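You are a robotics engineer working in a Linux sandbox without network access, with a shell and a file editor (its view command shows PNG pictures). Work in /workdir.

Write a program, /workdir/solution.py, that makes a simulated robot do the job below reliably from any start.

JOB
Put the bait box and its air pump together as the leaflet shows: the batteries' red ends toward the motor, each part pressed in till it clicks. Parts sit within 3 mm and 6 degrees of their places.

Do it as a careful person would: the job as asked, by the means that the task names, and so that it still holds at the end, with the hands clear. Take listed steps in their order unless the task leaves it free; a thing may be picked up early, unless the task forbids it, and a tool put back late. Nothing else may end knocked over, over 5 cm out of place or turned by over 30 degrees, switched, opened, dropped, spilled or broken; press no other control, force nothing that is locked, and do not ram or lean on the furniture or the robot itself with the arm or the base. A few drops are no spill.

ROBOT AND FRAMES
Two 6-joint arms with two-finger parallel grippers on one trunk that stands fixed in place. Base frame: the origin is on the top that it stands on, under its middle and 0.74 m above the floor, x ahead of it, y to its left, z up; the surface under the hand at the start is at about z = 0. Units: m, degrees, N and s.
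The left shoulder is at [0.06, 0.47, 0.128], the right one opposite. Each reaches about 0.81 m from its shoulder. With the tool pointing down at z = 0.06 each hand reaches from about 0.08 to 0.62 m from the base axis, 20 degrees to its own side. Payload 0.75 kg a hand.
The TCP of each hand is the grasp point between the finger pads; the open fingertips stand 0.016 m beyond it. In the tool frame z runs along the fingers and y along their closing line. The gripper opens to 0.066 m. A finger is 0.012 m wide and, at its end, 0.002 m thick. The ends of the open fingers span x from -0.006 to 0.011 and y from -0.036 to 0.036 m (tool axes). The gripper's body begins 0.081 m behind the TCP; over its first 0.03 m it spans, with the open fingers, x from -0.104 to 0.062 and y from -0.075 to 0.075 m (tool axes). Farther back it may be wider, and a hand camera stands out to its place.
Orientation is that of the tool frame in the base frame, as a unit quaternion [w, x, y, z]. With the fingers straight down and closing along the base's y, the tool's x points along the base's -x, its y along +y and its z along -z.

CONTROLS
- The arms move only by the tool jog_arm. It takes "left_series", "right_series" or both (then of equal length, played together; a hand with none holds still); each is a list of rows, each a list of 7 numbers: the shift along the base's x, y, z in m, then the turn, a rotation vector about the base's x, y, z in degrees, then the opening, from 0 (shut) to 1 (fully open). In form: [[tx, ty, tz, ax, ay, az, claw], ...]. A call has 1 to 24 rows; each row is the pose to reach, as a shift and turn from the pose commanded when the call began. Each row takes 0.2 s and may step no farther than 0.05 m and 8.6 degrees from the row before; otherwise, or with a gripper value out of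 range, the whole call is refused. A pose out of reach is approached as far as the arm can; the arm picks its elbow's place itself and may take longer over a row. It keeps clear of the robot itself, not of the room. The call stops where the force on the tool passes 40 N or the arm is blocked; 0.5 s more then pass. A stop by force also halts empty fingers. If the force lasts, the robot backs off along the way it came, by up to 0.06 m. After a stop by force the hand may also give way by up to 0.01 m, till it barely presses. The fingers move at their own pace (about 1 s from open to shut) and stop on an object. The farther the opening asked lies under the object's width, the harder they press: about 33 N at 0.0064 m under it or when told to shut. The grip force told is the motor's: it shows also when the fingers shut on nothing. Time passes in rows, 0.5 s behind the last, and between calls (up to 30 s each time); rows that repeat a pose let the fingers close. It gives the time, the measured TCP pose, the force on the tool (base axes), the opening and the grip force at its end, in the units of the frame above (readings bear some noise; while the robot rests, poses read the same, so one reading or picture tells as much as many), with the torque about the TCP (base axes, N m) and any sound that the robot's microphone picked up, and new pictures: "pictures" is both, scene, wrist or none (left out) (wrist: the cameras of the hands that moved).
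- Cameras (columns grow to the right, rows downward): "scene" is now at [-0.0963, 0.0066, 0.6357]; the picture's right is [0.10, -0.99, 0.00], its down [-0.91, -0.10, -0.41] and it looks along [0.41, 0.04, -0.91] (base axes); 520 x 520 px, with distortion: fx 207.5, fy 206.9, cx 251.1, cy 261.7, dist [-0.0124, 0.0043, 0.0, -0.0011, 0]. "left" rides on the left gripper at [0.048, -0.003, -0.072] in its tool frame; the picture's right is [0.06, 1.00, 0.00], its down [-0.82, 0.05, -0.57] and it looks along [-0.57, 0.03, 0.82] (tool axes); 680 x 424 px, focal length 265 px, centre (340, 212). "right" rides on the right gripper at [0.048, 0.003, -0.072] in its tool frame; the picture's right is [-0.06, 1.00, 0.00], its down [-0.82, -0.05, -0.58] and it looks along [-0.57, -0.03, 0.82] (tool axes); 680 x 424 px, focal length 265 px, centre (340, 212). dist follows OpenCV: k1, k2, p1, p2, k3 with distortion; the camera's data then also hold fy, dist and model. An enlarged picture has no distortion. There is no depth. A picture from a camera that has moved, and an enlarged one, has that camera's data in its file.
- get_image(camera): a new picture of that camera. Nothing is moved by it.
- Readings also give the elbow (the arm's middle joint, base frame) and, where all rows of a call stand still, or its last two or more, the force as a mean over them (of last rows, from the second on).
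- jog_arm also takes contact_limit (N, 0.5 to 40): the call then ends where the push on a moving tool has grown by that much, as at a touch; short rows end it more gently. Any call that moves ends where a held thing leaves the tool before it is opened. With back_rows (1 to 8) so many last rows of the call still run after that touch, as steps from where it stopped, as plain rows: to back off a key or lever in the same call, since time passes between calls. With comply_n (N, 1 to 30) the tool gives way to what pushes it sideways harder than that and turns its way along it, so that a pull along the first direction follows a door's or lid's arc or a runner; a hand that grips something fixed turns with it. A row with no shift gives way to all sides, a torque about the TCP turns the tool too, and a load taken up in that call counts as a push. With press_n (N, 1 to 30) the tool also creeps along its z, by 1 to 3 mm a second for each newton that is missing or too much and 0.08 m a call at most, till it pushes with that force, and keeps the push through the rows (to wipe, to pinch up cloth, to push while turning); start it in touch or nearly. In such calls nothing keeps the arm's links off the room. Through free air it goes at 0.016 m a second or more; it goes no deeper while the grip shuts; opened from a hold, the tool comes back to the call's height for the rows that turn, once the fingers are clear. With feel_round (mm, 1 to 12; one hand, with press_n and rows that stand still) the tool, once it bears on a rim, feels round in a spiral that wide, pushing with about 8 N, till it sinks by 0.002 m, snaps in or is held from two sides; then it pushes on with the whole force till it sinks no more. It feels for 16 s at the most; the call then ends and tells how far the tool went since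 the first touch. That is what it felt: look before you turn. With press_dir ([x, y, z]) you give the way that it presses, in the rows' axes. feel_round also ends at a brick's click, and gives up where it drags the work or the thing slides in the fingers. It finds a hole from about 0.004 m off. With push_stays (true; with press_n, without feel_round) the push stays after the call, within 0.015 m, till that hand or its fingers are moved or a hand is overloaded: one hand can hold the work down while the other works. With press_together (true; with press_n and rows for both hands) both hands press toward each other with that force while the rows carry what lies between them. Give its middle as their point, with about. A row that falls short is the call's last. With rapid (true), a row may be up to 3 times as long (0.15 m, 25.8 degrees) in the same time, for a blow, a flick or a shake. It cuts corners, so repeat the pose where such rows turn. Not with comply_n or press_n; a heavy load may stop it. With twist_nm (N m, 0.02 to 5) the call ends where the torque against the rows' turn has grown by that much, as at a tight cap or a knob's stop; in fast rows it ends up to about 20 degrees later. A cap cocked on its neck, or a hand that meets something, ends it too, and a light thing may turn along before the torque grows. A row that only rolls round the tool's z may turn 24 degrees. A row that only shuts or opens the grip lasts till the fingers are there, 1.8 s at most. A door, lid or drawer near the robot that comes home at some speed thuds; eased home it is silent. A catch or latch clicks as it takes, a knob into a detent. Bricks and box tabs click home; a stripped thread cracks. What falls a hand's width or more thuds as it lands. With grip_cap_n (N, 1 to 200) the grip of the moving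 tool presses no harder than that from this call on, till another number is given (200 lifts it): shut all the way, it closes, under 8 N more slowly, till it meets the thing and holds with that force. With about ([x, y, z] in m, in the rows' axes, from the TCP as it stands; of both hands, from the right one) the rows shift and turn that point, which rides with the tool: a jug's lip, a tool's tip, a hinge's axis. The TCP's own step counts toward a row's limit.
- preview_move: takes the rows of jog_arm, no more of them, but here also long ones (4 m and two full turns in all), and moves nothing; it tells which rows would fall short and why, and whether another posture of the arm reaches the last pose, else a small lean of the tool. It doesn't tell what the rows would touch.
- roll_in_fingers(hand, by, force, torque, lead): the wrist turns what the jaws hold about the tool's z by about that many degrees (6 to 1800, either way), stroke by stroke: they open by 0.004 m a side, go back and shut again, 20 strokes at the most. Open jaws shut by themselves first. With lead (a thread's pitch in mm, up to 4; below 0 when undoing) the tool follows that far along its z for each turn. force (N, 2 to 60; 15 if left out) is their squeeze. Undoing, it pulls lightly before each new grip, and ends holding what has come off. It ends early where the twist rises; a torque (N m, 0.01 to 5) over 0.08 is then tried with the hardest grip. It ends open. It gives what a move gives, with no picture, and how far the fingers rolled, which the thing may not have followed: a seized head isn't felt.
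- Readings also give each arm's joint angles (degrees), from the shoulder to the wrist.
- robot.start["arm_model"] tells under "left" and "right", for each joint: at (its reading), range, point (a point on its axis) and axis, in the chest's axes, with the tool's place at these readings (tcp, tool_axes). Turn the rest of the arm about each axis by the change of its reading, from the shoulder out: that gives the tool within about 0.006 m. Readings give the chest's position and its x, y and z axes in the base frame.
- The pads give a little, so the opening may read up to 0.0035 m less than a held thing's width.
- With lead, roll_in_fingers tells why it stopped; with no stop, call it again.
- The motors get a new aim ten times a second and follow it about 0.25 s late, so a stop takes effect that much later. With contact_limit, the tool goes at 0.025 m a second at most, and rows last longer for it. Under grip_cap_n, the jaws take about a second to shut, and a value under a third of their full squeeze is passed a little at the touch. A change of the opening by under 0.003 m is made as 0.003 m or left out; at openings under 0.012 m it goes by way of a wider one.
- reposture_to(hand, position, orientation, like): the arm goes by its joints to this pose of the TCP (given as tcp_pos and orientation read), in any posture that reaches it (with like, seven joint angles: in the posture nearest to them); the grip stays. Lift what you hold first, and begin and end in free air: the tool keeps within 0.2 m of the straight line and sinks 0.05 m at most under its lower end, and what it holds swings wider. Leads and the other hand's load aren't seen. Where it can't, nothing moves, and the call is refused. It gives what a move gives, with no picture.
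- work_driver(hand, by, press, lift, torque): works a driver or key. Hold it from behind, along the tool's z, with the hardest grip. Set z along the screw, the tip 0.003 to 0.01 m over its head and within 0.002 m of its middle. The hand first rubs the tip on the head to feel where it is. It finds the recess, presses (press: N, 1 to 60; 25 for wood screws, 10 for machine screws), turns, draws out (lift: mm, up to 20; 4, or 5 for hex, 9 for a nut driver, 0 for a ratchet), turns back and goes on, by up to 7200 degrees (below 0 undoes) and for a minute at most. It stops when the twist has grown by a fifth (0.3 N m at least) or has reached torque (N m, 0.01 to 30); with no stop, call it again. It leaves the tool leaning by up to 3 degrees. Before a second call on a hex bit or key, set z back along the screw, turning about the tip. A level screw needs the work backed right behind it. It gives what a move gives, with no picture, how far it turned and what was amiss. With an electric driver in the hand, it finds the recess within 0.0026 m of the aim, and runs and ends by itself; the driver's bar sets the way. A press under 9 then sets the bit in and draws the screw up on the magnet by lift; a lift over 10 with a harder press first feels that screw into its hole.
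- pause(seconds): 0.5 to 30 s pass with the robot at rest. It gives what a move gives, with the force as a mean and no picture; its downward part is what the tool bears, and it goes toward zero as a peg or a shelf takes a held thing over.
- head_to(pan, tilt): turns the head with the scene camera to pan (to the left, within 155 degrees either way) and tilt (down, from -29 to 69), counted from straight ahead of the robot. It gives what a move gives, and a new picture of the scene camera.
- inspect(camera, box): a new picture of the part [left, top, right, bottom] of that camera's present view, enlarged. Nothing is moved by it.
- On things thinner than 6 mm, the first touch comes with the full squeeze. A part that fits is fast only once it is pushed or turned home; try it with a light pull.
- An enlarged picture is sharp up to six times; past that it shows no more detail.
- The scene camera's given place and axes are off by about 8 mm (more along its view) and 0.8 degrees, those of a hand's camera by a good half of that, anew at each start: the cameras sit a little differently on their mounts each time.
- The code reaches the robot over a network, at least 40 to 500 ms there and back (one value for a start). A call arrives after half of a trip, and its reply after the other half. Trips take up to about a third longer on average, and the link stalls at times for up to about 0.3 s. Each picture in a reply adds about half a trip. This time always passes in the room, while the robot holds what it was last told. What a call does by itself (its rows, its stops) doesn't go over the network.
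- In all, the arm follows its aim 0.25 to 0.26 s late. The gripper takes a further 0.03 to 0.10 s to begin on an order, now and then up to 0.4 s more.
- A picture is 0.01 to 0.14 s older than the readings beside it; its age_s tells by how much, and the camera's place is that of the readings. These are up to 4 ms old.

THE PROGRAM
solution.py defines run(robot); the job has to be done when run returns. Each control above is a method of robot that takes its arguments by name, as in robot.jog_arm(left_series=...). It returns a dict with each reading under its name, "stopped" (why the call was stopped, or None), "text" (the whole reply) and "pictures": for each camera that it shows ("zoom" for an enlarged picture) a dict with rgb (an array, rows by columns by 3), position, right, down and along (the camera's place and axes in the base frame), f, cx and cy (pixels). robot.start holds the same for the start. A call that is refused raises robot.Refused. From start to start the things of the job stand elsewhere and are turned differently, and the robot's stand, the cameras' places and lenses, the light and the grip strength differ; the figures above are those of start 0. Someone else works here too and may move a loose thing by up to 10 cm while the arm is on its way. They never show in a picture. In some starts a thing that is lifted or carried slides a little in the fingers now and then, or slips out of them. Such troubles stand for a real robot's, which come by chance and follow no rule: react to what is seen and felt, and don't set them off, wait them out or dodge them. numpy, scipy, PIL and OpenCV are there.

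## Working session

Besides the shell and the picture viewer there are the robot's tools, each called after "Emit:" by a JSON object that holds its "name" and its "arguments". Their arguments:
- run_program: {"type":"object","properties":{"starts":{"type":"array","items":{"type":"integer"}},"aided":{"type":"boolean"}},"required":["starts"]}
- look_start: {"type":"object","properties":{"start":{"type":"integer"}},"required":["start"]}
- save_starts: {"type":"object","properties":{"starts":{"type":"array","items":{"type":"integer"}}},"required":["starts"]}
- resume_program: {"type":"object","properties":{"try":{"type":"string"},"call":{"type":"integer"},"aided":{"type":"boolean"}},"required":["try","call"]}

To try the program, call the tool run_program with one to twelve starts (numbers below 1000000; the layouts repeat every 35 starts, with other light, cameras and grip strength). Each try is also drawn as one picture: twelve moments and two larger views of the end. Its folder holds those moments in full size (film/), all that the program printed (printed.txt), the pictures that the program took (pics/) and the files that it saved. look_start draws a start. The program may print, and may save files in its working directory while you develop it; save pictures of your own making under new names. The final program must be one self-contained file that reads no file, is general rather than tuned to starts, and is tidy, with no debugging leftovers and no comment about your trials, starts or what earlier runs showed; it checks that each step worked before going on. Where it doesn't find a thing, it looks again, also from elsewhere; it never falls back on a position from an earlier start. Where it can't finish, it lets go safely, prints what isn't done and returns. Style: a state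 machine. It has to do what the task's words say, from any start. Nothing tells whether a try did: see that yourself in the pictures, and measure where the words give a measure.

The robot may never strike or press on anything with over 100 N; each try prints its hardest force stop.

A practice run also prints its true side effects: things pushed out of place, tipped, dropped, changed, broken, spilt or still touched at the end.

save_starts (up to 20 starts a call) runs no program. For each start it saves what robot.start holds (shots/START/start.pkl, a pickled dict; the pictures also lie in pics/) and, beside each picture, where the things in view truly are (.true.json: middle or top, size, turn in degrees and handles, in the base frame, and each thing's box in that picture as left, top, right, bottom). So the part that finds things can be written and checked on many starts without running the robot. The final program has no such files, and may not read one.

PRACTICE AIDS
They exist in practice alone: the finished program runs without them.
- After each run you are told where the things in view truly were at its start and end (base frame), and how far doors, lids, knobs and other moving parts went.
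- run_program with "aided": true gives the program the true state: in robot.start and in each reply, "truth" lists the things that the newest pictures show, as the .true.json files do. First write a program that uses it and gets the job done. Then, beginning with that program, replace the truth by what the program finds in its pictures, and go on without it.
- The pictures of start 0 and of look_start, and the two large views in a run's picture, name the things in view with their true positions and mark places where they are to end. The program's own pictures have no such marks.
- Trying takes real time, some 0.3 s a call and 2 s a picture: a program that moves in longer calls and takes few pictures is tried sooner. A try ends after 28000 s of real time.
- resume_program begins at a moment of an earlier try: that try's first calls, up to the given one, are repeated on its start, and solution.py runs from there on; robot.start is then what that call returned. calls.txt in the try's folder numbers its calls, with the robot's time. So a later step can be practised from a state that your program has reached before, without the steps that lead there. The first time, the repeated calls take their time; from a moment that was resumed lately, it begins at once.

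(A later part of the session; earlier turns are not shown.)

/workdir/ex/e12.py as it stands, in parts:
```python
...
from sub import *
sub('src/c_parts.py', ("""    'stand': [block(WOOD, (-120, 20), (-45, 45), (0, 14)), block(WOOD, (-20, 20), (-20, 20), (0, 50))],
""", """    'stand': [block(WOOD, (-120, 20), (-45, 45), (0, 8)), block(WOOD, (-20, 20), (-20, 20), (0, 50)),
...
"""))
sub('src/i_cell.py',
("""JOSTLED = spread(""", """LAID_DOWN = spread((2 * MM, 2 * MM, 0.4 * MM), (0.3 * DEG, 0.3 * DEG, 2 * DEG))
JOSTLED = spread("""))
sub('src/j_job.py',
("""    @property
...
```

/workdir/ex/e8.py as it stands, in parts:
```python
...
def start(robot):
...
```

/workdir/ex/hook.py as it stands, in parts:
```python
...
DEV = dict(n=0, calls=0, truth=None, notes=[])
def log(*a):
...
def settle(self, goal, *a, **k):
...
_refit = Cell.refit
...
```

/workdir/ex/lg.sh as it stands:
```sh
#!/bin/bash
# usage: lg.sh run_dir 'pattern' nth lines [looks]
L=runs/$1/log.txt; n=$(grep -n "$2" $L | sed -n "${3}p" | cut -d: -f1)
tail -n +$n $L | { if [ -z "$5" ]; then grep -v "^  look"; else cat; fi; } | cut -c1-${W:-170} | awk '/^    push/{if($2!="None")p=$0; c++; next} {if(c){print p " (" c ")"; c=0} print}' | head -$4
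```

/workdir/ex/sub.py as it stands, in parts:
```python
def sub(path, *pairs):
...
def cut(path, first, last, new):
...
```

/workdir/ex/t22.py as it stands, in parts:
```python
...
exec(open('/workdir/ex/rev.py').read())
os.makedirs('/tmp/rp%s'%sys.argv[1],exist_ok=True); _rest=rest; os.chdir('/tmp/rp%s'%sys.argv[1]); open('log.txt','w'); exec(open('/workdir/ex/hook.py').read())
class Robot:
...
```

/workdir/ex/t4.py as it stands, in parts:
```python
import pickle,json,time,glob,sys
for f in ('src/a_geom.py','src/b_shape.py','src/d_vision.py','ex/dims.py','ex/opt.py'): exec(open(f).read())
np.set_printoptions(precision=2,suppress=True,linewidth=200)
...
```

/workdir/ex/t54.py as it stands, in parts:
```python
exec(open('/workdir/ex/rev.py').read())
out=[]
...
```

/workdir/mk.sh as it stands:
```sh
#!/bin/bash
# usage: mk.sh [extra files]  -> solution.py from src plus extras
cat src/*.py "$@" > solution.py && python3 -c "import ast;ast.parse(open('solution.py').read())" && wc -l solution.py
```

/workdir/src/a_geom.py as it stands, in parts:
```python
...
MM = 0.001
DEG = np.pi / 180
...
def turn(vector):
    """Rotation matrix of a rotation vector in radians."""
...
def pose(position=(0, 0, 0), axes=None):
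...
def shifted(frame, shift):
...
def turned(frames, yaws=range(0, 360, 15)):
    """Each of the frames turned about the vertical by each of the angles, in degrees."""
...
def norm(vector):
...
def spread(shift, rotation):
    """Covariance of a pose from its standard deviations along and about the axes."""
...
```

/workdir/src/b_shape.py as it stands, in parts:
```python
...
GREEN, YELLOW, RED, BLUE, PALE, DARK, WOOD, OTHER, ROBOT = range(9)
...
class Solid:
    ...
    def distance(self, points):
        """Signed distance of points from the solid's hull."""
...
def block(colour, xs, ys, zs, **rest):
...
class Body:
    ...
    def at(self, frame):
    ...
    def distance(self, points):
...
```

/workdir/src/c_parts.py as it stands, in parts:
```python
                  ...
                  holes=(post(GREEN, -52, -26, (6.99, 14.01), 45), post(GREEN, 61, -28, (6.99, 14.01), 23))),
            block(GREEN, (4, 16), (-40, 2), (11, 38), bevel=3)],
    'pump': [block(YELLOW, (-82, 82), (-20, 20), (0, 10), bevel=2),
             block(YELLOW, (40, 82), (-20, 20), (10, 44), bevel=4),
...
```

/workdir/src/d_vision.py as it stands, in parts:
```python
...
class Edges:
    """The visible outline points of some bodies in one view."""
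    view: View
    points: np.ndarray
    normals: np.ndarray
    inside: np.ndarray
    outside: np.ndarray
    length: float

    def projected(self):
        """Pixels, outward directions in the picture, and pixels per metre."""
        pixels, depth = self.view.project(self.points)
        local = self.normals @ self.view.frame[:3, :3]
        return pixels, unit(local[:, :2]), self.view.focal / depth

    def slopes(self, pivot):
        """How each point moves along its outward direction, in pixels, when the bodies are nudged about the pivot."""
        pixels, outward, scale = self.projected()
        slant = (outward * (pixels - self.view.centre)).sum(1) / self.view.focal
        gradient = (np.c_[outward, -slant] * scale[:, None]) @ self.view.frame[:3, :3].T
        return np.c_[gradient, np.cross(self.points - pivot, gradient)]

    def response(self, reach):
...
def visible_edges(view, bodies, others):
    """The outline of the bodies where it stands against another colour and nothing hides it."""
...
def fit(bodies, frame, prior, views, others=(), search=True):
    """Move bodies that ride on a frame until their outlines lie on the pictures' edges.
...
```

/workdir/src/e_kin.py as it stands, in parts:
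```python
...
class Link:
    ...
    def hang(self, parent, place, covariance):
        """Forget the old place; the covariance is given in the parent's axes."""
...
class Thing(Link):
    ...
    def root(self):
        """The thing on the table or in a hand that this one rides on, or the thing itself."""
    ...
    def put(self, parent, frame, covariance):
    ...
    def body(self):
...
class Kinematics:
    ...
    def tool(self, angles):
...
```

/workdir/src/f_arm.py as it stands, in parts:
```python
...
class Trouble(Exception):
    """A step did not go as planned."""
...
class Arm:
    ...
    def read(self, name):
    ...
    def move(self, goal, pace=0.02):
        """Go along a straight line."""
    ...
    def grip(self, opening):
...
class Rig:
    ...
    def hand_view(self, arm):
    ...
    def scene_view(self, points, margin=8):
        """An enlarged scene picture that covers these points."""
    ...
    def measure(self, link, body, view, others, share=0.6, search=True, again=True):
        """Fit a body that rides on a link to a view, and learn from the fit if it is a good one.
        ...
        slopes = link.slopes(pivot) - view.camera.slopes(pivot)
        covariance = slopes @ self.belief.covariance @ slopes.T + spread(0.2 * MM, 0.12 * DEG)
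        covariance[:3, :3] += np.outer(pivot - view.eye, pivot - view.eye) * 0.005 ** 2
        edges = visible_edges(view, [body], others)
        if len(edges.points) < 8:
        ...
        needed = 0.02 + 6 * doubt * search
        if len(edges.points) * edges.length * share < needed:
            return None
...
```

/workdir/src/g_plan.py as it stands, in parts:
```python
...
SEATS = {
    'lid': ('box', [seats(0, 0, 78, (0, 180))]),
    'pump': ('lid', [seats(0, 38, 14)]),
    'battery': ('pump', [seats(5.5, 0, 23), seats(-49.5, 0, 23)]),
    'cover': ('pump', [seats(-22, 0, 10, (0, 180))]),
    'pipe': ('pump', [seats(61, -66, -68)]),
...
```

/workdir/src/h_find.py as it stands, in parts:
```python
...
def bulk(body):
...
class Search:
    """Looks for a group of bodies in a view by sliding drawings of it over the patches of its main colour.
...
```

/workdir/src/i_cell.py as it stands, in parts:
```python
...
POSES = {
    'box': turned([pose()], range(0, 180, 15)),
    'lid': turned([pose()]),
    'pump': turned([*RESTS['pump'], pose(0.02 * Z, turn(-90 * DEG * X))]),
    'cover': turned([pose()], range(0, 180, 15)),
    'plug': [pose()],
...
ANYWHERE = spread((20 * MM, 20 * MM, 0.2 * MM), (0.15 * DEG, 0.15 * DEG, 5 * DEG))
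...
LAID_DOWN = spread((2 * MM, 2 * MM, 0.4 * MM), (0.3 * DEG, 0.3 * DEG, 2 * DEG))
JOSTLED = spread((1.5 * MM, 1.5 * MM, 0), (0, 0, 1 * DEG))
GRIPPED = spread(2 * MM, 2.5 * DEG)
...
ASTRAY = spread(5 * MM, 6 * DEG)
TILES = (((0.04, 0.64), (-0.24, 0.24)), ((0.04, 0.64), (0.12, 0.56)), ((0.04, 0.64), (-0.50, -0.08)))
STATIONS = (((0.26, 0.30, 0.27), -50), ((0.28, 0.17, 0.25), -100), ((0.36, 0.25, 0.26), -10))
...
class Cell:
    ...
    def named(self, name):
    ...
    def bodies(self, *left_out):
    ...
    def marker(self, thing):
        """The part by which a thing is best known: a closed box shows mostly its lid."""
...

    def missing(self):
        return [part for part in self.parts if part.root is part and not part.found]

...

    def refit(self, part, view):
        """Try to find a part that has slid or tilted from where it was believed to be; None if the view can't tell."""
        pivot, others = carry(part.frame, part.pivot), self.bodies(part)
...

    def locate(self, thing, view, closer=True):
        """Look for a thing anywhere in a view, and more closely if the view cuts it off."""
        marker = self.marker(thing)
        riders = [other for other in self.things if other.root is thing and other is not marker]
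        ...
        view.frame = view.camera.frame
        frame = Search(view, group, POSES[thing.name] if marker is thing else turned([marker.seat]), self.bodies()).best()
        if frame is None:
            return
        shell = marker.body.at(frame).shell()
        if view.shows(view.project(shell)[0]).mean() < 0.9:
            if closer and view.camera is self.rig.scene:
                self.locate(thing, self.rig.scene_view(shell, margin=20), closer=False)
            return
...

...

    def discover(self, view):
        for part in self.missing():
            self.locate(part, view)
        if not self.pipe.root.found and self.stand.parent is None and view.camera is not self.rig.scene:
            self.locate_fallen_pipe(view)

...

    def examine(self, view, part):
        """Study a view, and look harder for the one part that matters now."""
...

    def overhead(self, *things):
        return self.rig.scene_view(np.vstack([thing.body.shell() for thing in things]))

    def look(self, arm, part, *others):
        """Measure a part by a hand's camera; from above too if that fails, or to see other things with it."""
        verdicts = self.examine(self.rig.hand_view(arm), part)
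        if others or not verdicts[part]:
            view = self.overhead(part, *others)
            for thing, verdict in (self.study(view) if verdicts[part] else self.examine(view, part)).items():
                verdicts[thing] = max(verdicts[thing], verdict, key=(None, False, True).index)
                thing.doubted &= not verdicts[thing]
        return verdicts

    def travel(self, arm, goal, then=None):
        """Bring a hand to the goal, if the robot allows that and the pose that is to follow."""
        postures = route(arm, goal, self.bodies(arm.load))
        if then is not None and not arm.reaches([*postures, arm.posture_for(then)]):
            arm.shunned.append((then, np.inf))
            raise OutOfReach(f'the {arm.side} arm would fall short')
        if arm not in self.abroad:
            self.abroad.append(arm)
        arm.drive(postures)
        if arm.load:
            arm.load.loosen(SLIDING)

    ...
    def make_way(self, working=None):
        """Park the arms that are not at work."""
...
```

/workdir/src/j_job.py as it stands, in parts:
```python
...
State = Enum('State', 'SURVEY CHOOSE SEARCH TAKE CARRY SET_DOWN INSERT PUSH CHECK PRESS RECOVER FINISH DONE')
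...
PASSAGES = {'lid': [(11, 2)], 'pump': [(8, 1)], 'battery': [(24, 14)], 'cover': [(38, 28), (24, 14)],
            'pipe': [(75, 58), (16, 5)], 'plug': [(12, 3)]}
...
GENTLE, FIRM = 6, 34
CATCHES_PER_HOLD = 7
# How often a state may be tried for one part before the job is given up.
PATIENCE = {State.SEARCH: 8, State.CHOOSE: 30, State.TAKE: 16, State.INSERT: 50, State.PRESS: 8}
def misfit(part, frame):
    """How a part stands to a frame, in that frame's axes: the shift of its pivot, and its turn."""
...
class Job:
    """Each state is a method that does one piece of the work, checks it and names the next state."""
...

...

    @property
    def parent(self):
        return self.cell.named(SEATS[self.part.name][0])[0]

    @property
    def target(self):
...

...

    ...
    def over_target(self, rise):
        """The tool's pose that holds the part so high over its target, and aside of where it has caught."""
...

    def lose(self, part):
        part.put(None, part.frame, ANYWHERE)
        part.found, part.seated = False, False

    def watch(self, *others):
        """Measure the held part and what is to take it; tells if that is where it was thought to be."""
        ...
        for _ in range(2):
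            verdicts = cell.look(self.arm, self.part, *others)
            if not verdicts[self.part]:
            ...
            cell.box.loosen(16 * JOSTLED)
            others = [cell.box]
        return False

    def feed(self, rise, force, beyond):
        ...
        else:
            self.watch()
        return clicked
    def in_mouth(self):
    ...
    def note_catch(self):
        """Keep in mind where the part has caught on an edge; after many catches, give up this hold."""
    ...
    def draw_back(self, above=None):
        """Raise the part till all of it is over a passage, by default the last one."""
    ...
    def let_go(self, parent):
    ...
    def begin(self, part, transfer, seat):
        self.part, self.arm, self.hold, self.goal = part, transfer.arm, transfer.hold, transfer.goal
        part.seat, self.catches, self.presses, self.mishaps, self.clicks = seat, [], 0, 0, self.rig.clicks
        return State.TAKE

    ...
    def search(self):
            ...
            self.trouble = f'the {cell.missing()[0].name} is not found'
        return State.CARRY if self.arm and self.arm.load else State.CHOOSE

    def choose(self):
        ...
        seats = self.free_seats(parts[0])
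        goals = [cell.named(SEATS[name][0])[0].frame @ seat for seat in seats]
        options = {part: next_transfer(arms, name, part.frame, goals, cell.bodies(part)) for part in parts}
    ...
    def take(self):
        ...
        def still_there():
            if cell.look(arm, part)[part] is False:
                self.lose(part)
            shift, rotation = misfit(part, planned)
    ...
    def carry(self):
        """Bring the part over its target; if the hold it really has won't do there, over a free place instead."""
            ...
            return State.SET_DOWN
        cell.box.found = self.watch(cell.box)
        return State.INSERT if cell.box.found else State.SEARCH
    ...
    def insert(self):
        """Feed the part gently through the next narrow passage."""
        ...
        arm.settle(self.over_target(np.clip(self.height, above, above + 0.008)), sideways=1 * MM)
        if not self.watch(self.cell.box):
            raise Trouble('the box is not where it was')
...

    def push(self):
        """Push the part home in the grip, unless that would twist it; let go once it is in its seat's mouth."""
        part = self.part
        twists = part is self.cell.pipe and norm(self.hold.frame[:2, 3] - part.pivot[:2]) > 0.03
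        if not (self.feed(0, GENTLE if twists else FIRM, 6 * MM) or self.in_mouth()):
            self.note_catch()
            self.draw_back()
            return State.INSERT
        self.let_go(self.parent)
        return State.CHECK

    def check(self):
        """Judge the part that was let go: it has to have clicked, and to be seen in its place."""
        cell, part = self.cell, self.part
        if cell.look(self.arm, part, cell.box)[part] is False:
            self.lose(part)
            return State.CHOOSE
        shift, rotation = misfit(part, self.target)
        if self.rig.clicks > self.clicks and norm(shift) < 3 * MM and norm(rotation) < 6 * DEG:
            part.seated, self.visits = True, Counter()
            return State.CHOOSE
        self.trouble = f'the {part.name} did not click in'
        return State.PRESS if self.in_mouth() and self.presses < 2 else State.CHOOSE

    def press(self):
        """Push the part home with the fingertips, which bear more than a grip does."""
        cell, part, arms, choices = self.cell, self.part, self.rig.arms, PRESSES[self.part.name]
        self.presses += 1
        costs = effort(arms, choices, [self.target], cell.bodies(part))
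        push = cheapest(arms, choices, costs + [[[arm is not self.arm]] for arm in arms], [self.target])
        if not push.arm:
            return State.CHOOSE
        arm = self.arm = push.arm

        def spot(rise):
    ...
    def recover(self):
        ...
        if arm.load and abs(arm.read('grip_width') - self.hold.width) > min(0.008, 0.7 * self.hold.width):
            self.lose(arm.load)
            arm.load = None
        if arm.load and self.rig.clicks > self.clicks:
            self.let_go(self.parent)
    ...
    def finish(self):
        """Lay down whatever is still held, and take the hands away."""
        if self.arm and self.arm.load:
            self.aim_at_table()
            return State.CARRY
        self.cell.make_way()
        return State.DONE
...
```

View /workdir/v/a.png

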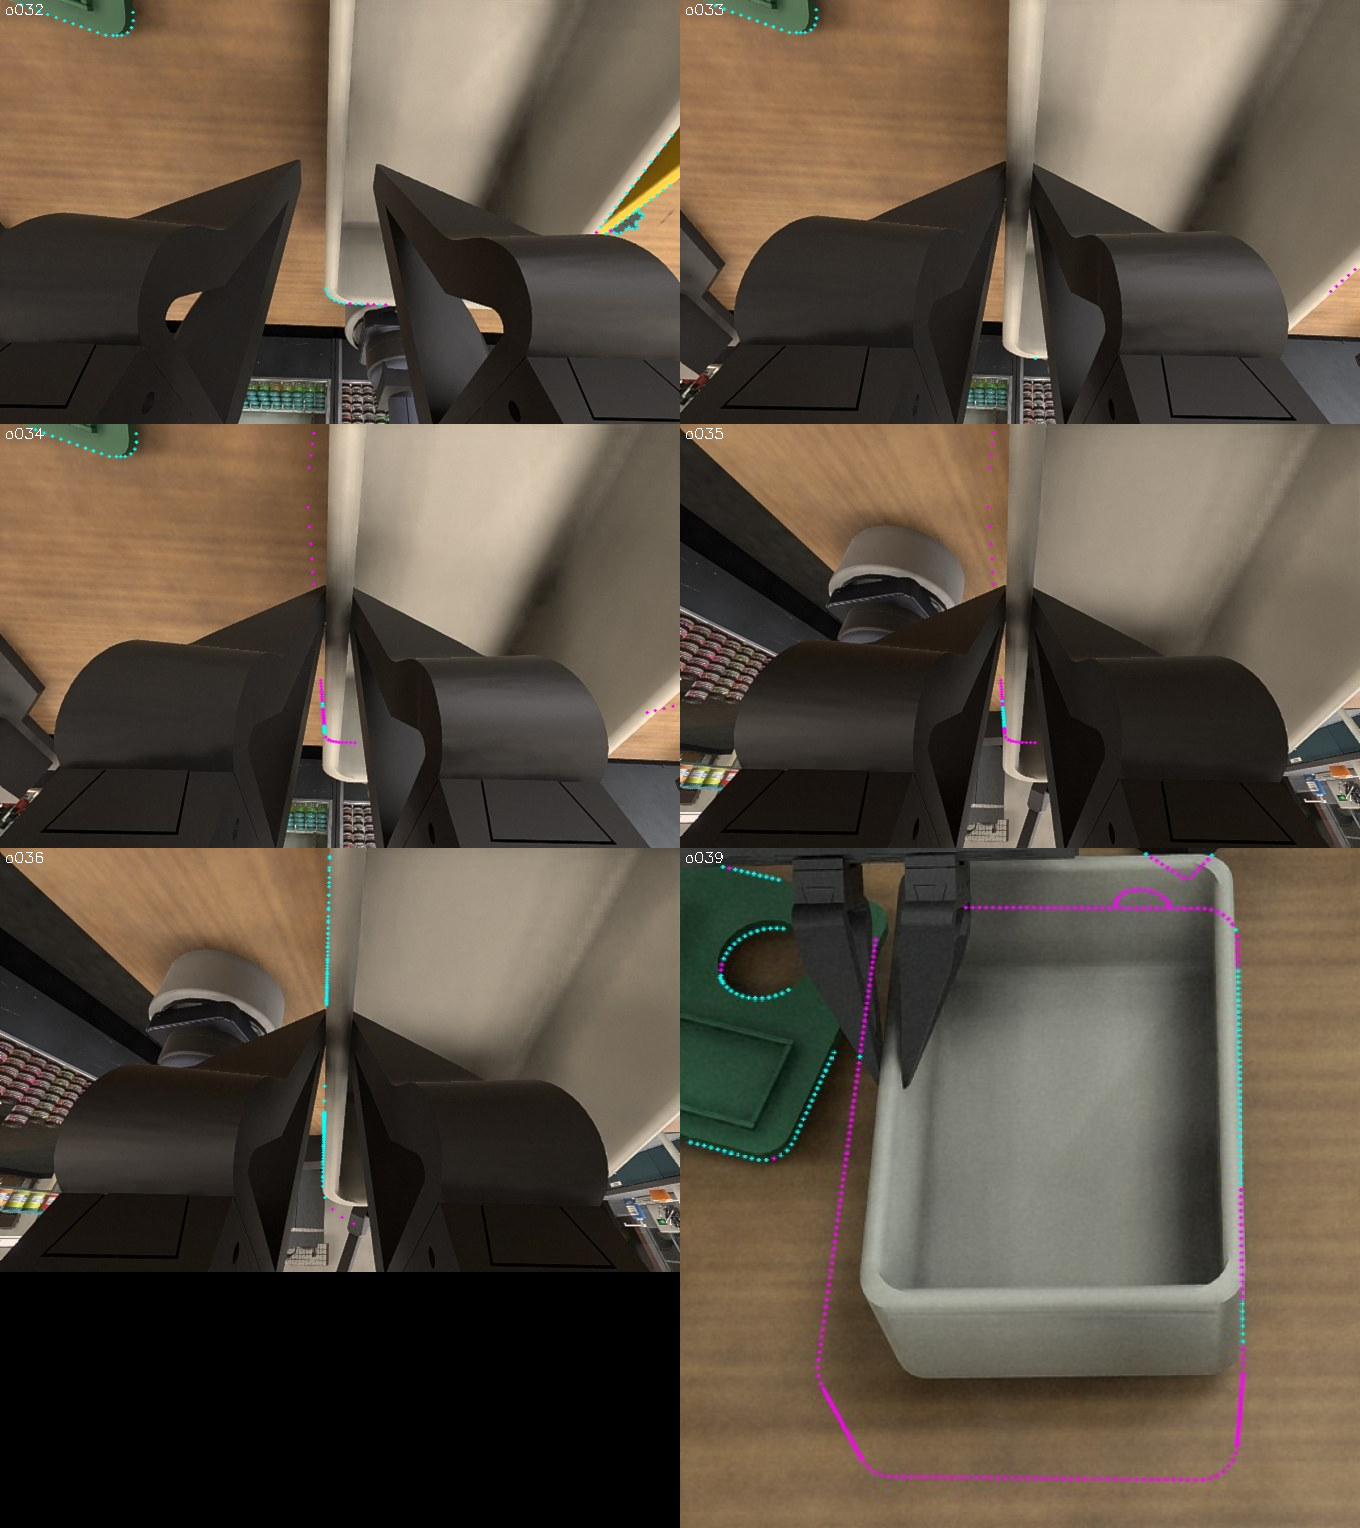

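```bash
cd /workdir && W=200 ex/lg.sh 021_start44 '== INSERT pipe' 1 34 1; echo; grep -n "force on the tool" runs/021_start48/log.txt | tail -2 | cut -c1-160;  W=200 ex/lg.sh 021_start48 '== PUSH pipe' 1 60 1 | grep -v "stops so far"
```

```text
== INSERT pipe left call 525 t 603 
  settle 1 [ 4.  -2.3 21.1  1.3 -2.6 -0.2] -> [ 0.1 -0.1 -1.1 -0.2  0.   0.1]
  look 111 left: lid 0.95/211 d1.0,0.3 x3; pump 0.79/99 d0.5,0.1 x1; NO-cove 0.56/160 d0.7,0.0 x0; pipe 0.74/36 d0.5,0.1 x0
  look 112 scene: box 0.93/173 d1.6,0.0 x0; lid 1.00/547 d0.6,0.0 x0; pump 1.00/220 d0.3,0.0 x0; cove 0.96/270 d0.8,0.1 x0; pipe 0.84/200 d0.3,0.2 x0
  misfit [-0.7 -1.2 82. ] [0.1 0.1 0.2] in hand [0.7 0.1 0.2 0.5 0.2 0.2] w 0.0051
  settle 7 [ 0.3  0.6  6.8 -0.2 -0.   0.2] -> [ 0.1  0.2 -1.1  0.2 -0.1  0.2]
    push 2.1 [-0.2  0.1 -0.7  0.2  0.2 -0.1] [-1.5, -1.3, 4.2] 0.0051 (10)
  look 113 left: lid 0.89/207 d0.4,0.2 x0; pump 0.80/169 d0.6,0.1 x0; cove 0.65/154 d0.4,0.1 x0; plug 1.00/120 d0.7,0.1 x0; AGAIN; pipe 0.85/53 d5.0,2.0 x0
  misfit [ 0.9 -0.4 56.7] [ 0.1 -6.3 -0.1] in hand [-3.9 -0.2  0.1  0.2  6.3  0.1] w 0.0051
== INSERT pipe left call 547 t 623 dodge [-0.55  0.03 -0.04]
  settle 2 [-5.4  1.8  2.6  1.9  5.8  0.1] -> [-0.  -0.7 -0.5 -0.1 -0.2  0. ]
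  look 114 left: lid 0.95/197 d0.7,0.2 x2; pump 1.00/54 d0.1,0.0 x0; NO-cove 0.45/113 d0.8,0.1 x0
  refit pipe False [0. 0. 0. 0. 0. 0.]
  look 115 left: 
  look 116 scene: box 0.88/156 d2.1,0.1 x1; lid 1.00/539 d0.7,0.0 x0; pump 0.99/207 d0.7,0.0 x0; cove 0.95/270 d0.9,0.0 x0; AGAIN; pipe 0.80/210 d1.6,0.0 x0
  misfit [-1.8  0.3 81. ] [-0.8  6.4 -0.3] in hand [1.2 0.5 1.2 1.  0.1 0.4] w 0.0051
  settle 4 [ 4.7 -1.6  5.9 -1.1 -6.4 -0.3] -> [ 0.   0.3 -1.3  0.2 -0.1 -0.1]
    push 0 [-0.3 -0.1 -0.3  0.4 -0.  -0.1] [-0.9, -0.4, 3.5] 0.0051 (7)
  look 117 left: lid 0.89/202 d0.2,0.2 x0; pump 0.80/169 d0.7,0.1 x0; cove 0.66/154 d0.3,0.1 x0; plug 1.00/120 d0.4,0.1 x0; AGAIN; pipe 0.85/54 d5.8,2.3 x0
  misfit [ 0.   0.3 55.3] [ 0.  -6.2  0. ] in hand [-3.5 -0.2  0.9  0.3  6.2  0.4] w 0.0051
== INSERT pipe left call 564 t 638 dodge [-0.76 -0.22 -0.07]
  settle 2 [-5.6  1.7  2.1  2.1  6.1  0.5] -> [-0.3 -0.2 -0.2 -0.1 -0.3 -0.2]
  look 118 left: lid 0.94/187 d0.2,0.1 x0; pump 1.00/51 d0.1,0.0 x0; NO-cove 0.45/109 d0.8,0.1 x0
  refit pipe False [0. 0. 0. 0. 0. 0.]
  look 119 left: 
  look 120 scene: box 0.93/165 d1.6,0.1 x0; lid 0.98/530 d0.7,0.1 x0; pump 0.99/218 d0.4,0.0 x0; cove 0.96/270 d0.7,0.0 x0; AGAIN; pipe 0.80/210 d1.8,0.0 x0
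  misfit [-2.3 -0.5 82.2] [-0.7  6.4 -0.4] in hand [2.  0.4 1.4 1.  0.2 0.6] w 0.0051
  settle 7 [ 5.2 -1.1  7.1 -1.2 -6.4 -0.4] -> [ 0.7  0.2  0.5 -0.1  0.1  0.1]
    push 0 [ 0.4  0.1 -0.9  0.2  0.1 -0.1] [-0.1, -1.7, 3.7] 0.0051 (9)
  look 121 left: lid 0.92/207 d0.5,0.1 x0; pump 0.78/166 d0.6,0.1 x0; cove 0.65/154 d0.3,0.1 x0; plug 1.00/120 d0.3,0.0 x0; AGAIN; pipe 0.96/65 d6.3,2.4 x0
  misfit [-0.1 -0.4 56.8] [ 0.5 -7.1 -0.2] in hand [-3.4 -0.2  0.8  0.3  7.1  0.5] w 0.0051
== INSERT pipe left call 586 t 657 dodge [-1.18  0.42  0.05]
  settle 2 [-5.1  2.5  1.8  2.1  6.8 -0.1] -> [-0.1 -0.4  0.7 -0.3 -0.3  0.3]
  look 122 left: lid 1.00/164 d0.3,0.1 x0; pump 1.00/43 d0.1,0.0 x0; NO-cove 0.44/101 d0.8,0.1 x0

1125:  TROUBLE the left arm stopped in row 1 (left hand): the force on the tool passed its limit at 40 N (the readings are from after the stop); the commanded p
1350:| lid(l1) refit- refit- search | box(l1) refit+ set_down refit+ !the left hand met something! recover !the left arm stopped in row 1 (left hand): the force
== PUSH pipe left call 620 t 787 
    push 0.0 [ 0.8  1.4  0.   0.2 -0.2  0.1] [-1.8, 6.0, -2.2] 0.0052 (1)
    push 0 [ 0.8  1.4  0.1  0.4 -0.1  0. ] [-1.2, 6.0, 0.1] 0.0052 (1)
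    push 2.2 [ 1.1  1.3 -0.5  0.1 -0.4 -0.1] [1.5, -2.7, 5.0] 0.0052 (1)
    push 3.6 [ 1.1  1.1 -0.8  0.1 -0.4 -0.1] [0.0, -0.2, 5.3] 0.0052 (1)
    push 5.3 [ 1.6  1.6 -1.8 -0.  -0.7 -0.4] [2.9, -2.9, 8.4] 0.0052 (1)
    push 6 [ 2.1  1.8 -2.5  0.1 -0.8 -0.5] [0.6, 3.2, 7.3] 0.0052 (1)
    push 6 [ 2.2  1.7 -2.7  0.  -0.8 -0.6] [0.8, 5.2, 5.6] 0.0052 (1)
    push 6 [ 2.2  1.7 -2.7  0.  -0.8 -0.6] [0.8, 5.2, 5.6] 0.0052 (1)
  look 179 left: lid 1.00/100 d0.3,0.1 x0; pump 1.00/51 d0.4,0.1 x1; cove 0.90/46 d0.2,0.0 x0; AGAIN; pipe 0.79/146 d1.1,0.4 x0
  misfit [-0.3  0.3 -0.2] [ 1.5 -3.1 -2.4] in hand [-3.6 -0.5 -0.4 -0.4  3.8  1.3] w 0.0052
== CHECK pipe left call 632 t 800 
  look 180 left: lid 0.96/507 d0.6,0.2 x1; pump 0.96/172 d0.1,0.1 x0; cove 1.00/265 d0.2,0.0 x0; AGAIN; pipe 0.89/216 d3.0,1.5 x0
  look 181 scene: box 1.00/184 d0.9,0.0 x0; lid 1.00/421 d1.3,0.0 x0; pump 0.99/334 d0.7,0.1 x1; cove 1.00/182 d0.8,0.0 x0; pipe 0.98/267 d3.6,0.9 x1
  checked False False [-1.  -1.5 -1.1] [ 6.   0.6 -6.1]
  TRUTH bait box [174  21  43] y74 t0; bait box lid [174  21  97] y-106 t0; air pump [211  11 120] y-105 t0; battery [210   5 115] y-105 t1; battery [224  58 115] y-105 t56; battery cover [217  32 119
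== PRESS pipe left call 634 t 800 
  look 182 left: lid 1.00/92 d1.6,0.1 x1; pump 0.94/110 d0.4,0.1 x0; cove 1.00/69 d0.4,0.0 x0; pipe 0.97/152 d0.3,0.1 x0
  settle 2 [ 0.3 -5.  25.7  2.7  0.7 -1. ] -> [ 0.2  0.9 -1.3 -0.2  0.   0.2]
  settle 1 [ 0.2  0.9 12.7 -0.2  0.   0.2] -> [-0.3  0.3 -1.9  0.  -0.1 -0.2]
    push 0.0 [-0.2 -0.2  3.  -0.2 -0.1  0.1] [1.9, -5.6, 3.6] 0.0 (1)
    push 1.0 [ 0.1 -0.   3.  -0.3  0.1  0.2] [1.3, -5.3, 5.5] 0.0 (1)
    push 2.9 [ 0.2  0.   2.7 -0.2 -0.1 -0.1] [0.5, -4.3, 6.1] 0.0 (1)
    push 4.7 [ 0.2  0.1  2.6 -0.   0.  -0.1] [1.7, -1.3, 5.6] 0.0 (1)
    push 6.6 [1.  1.4 1.9 0.2 0.  0.1] [-0.4, 4.7, 5.0] 0.0 (1)
    push 7.9 [ 0.5  0.5  1.7 -0.   0.1  0.2] [3.3, -9.6, 14.5] 0.0 (1)
    push 9.7 [ 0.7  1.4  1.4  0.1 -0.  -0.1] [-0.2, 0.9, 8.2] 0.0 (1)
    push 11.4 [ 0.8  1.6  1.4  0.2 -0.1 -0. ] [0.9, -0.4, 10.5] 0.0 (1)
    push 13.5 [ 0.8  1.6  1.4  0.2  0.1 -0. ] [0.6, 6.0, 7.9] 0.0 (1)
    push 15.5 [ 1.5  2.3  1.3  0.3 -0.1 -0. ] [0.1, 6.7, 12.0] 0.0 (1)
    push 17.4 [1.9 2.6 1.2 0.3 0.1 0.1] [0.5, 0.2, 14.8] 0.0 (1)
```

```bash
cd /workdir && cp -r src src_bak_021 && cat > ex/e13.py <<'EOF'
import sys; sys.path.insert(0,'/workdir/ex')
from sub import *
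sub('src/c_parts.py', ("""            block(GREEN, (4, 16), (-40, 2), (11, 38), bevel=3)],
""", """            block(GREEN, (4, 16), (-40, 2), (11, 38), bevel=3),
            block(GREEN, (-85.5, 85.5), (14.5, 61.5), (14, 18.5), traced=False,
                  holes=(block(GREEN, (-83.3, 83.3), (16.7, 59.3), (13.99, 18.51)),))],
"""))
sub('src/d_vision.py', ("""    length: float

    def projected(self):
""", """    length: float

    @property
    def extent(self):
        return len(self.points) * self.length

    def projected(self):
"""))
sub('src/f_arm.py', ("if len(edges.points) * edges.length * share < needed:", "if edges.extent * share < needed:"))
sub('src/i_cell.py',
("""JOSTLED = spread(""", """CLICKED = spread(0.8 * MM, (0.8 * DEG, 0.8 * DEG, 1.5 * DEG))
JOSTLED = spread("""),
("""TILES = (""", """LID_TOP = 92 * MM
TILES = ("""),
("""    def missing(self):
""", """    def seat_of(self, part):
        \"\"\"The part that has the seat for this one.\"\"\"
        return self.named(SEATS[part.name][0])[0]

    def lose(self, part):
        part.put(None, part.frame, ANYWHERE)
        part.found, part.seated = False, False

    def missing(self):
"""),
("""    def locate(self, thing, view, closer=True):
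        \"\"\"Look for a thing anywhere in a view, and more closely if the view cuts it off.\"\"\"
""", """    def locate(self, thing, view, level=0.0, closer=True):
        \"\"\"Look for a thing that rests at a level anywhere in a view, and more closely if the view cuts it off.\"\"\"
"""),
("""        frame = Search(view, group, POSES[thing.name] if marker is thing else turned([marker.seat]), self.bodies()).best()
        if frame is None:
            return
""", """        rests = [shifted(rest, level * Z) for rest in (POSES[thing.name] if marker is thing else turned([marker.seat]))]
        frame = Search(view, group, rests, self.bodies()).best()
        if frame is None or (level and self.lid.body.distance(frame[:3, 3]) > 0.025):
            return
"""),
("self.locate(thing, self.rig.scene_view(shell, margin=20), closer=False)", "self.locate(thing, self.rig.scene_view(shell, margin=20), level, closer=False)"),
("""    def discover(self, view):
        for part in self.missing():
            self.locate(part, view)
""", """    def locate_on_box(self, part, view):
        \"\"\"Look for a part that has fallen into its seat, onto it or onto the lid.\"\"\"
        for rise in (0.002, 0.012):
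            part.hang(self.seat_of(part), shifted(part.seat, rise * Z), ASTRAY)
            if self.refit(part, view):
                return
        self.lose(part)
        if self.lid.seated:
            self.locate(part, view, LID_TOP)

    def discover(self, view):
        for part in self.missing():
            self.locate(part, view)
            if not part.found and part.seat is not None and self.box.found:
                self.locate_on_box(part, view)
"""))
cut('src/i_cell.py', "    def refit(self", "    def locate(self", '''    def refit(self, part, view, witness=None):
        """Try to find a part that has slid or tilted from where it was believed to be; None if the view can't tell.

        A witness is another view that shows the part; it has to agree.
        """
        view.frame, pivot, others = view.camera.frame, carry(part.frame, part.pivot), self.bodies(part)
        axis = next((arm.tool for arm in self.rig.arms if arm.load is part), part).frame[:3, 1]
        mount = pose(-pivot) @ part.frame

        def fitted(start, doubt, picture):
            return fit([part.body.at(start @ mount)], start, np.linalg.inv(doubt), [picture], others)

        fits = [fitted(pose(pivot, turn(angle * DEG * axis)), ASTRAY, view) for angle in (0, 15, -15, 30, -30)]
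        best = max(fits, key=lambda result: result.share * result.length)
        if best.share < 0.7 or best.length < max(0.06, 1.2 * bulk(part.body).radius):
            return False
        if axis @ np.linalg.inv(best.evidence + np.linalg.inv(ASTRAY))[3:, 3:] @ axis > (2.5 * DEG) ** 2:
            return None
        if witness and fitted(best.frame, GRIPPED, witness).share < 0.65:
            return False
        part.put(part.parent, best.frame @ mount, ASTRAY)
        part.doubted = not self.rig.measure(part, part.body, view, others, search=False)
        return not part.doubted

''')
cut('src/i_cell.py', "    def examine(self", "    def overhead(self", "")
cut('src/i_cell.py', "    def look(self", "    def travel(self", '''    def look(self, arm, part, *others):
        """Study a part by a hand's camera and, together with other things, from above; look harder if it isn't there.

        The view that shows more of the part comes first, for the other one is more easily misread.
        """
        views = sorted((self.rig.hand_view(arm), self.overhead(part, *others)),
                       key=lambda view: -visible_edges(view, [part.body], self.bodies(part)).extent)
        studies = [self.study(view) for view in views]
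        amiss = arm.load is part and not any(study[part] for study in studies)
        for view, study, other, other_study in zip(views, studies, views[::-1], studies[::-1]):
            if study[part] is False or amiss:
                study[part] = self.refit(part, view, other if other_study[part] else None)
                if study[part]:
                    self.rig.measure(part, part.body, other, self.bodies(part))
                    break
        verdicts = {thing: max((study[thing] for study in studies), key=(None, False, True).index) for thing in self.parts}
        for thing, verdict in verdicts.items():
            thing.doubted &= not verdict
        return verdicts

''')
sub('src/j_job.py',
("return self.cell.named(SEATS[self.part.name][0])[0]", "return self.cell.seat_of(self.part)"),
("cell.named(SEATS[name][0])[0].frame @ seat", "cell.seat_of(parts[0]).frame @ seat"),
("""    def lose(self, part):
        part.put(None, part.frame, ANYWHERE)
        part.found, part.seated = False, False

""", """    @property
    def clicked(self):
        return self.rig.clicks > self.clicks

"""),
("self.lose(arm.load)", "self.cell.lose(arm.load)"),
("self.lose(part)", "cell.lose(part)"),
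("def watch(self, *others):", "def watch(self):"),
("cell.look(self.arm, self.part, *others)", "cell.look(self.arm, self.part, cell.box)"),
("""            others = [cell.box]
""", ""),
("self.watch(cell.box)", "self.watch()"), ("self.watch(self.cell.box)", "self.watch()"),
("""        part.seat, self.catches, self.presses, self.mishaps, self.clicks = seat, [], 0, 0, self.rig.clicks
""", """        part.seat, self.catches, self.presses, self.mishaps = seat, [], 0, 0
        if not part.parent:
            self.clicks = self.rig.clicks
"""),
("if arm.load and self.rig.clicks > self.clicks:", "if arm.load and self.clicked:"),
("""        return State.CARRY if self.arm and self.arm.load else State.CHOOSE
""", """        if self.arm and self.arm.load:
            return State.CARRY
        return State.CHECK if self.part and self.part.parent and self.part.root.found and not self.part.seated else State.CHOOSE
"""))
cut('src/j_job.py', "    def push(self)", "    def press(self)", '''    def push(self):
        """Push the part home in the grip; let go once it is in its seat's mouth.

        A pipe that is held by its tube would twist: it is left on the nozzle, to be taken anew by its bar.
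        """
        if self.part is self.cell.pipe and norm(self.hold.frame[:2, 3] - self.part.pivot[:2]) > 0.03:
            self.presses = PRESSES_PER_HOLD
        elif not (self.feed(0, FIRM, 6 * MM) or self.in_mouth()):
            self.note_catch()
            self.draw_back()
            return State.INSERT
        self.let_go(self.parent)
        return State.CHECK

    def check(self):
        """Judge the part that was let go: it has to have clicked, and to be seen in its place."""
        cell, part = self.cell, self.part
        if self.clicked:
            part.put(self.parent, self.target, CLICKED)
        verdicts = cell.look(self.arm, part, cell.box)
        if not verdicts[part]:
            cell.make_way()
            verdicts = cell.look(self.arm, part, cell.box)
        if verdicts[part] is False:
            cell.lose(cell.box if verdicts[cell.marker(cell.box)] is False else part)
            return State.SEARCH
        shift, rotation = misfit(part, self.target)
        if self.clicked and norm(shift) < 3 * MM and norm(rotation) < 6 * DEG:
            part.seated, self.visits = True, Counter()
            return State.CHOOSE
        self.trouble = f'the {part.name} did not click in'
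        return State.PRESS if self.in_mouth() and self.presses < PRESSES_PER_HOLD else State.CHOOSE

''')
sub('src/j_job.py', ("CATCHES_PER_HOLD = 7\n", "CATCHES_PER_HOLD, PRESSES_PER_HOLD = 7, 2\n"))
sub('ex/hook.py', ("def refit(self, part, view):\n    f = part.frame; r = _refit(self, part, view);", "def refit(self, part, view, *a):\n    f = part.frame; r = _refit(self, part, view, *a);"))
EOF
python3 ex/e13.py && ./mk.sh && grep -n "lose(" src/*.py
```

```text
2060 solution.py
src/i_cell.py:57:    def lose(self, part):
src/i_cell.py:135:        self.lose(part)
src/j_job.py:246:                cell.lose(part)
src/j_job.py:306:            cell.lose(part)
src/j_job.py:352:            cell.lose(cell.box if verdicts[cell.marker(cell.box)] is False else part)
src/j_job.py:394:            self.cell.lose(arm.load)
```

```bash
cd /workdir && cat > ex/drop2.py <<'EOF'


# ===== practice only: let chosen parts fall once over their seats
_insert = Job.insert
def insert(self):
    if 'drops' not in DEV:
        rs = DEV['rs'] = np.random.default_rng(int(self.rig.robot.start['pictures']['scene']['rgb'].sum()))
        DEV['drops'] = [str(n) for n in rs.choice(['lid', 'pump', 'battery', 'cover', 'pipe', 'plug'], 3, replace=False)]
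    arm = self.arm
    if self.part.name in DEV['drops']:
        DEV['drops'].remove(self.part.name)
        arm.settle(self.over_target(DEV['rs'].uniform(PASSAGES[self.part.name][0][0] * MM, self.height)), sideways=4 * MM, angle=3 * DEG)
        log('  FORCED DROP at', (self.height / MM).round()); DEV['story'].append('DROP%d' % (self.height / MM))
        arm.grip(arm.read('grip_width') + 0.02); arm.move(arm.tool.frame @ pose(-0.03 * Z)); arm.grip(0)
        raise Trouble('dropped on purpose')
    return _insert(self)
Job.insert = insert
EOF
./mk.sh ex/hook.py ex/drop2.py
```

```text
2205 solution.py
```

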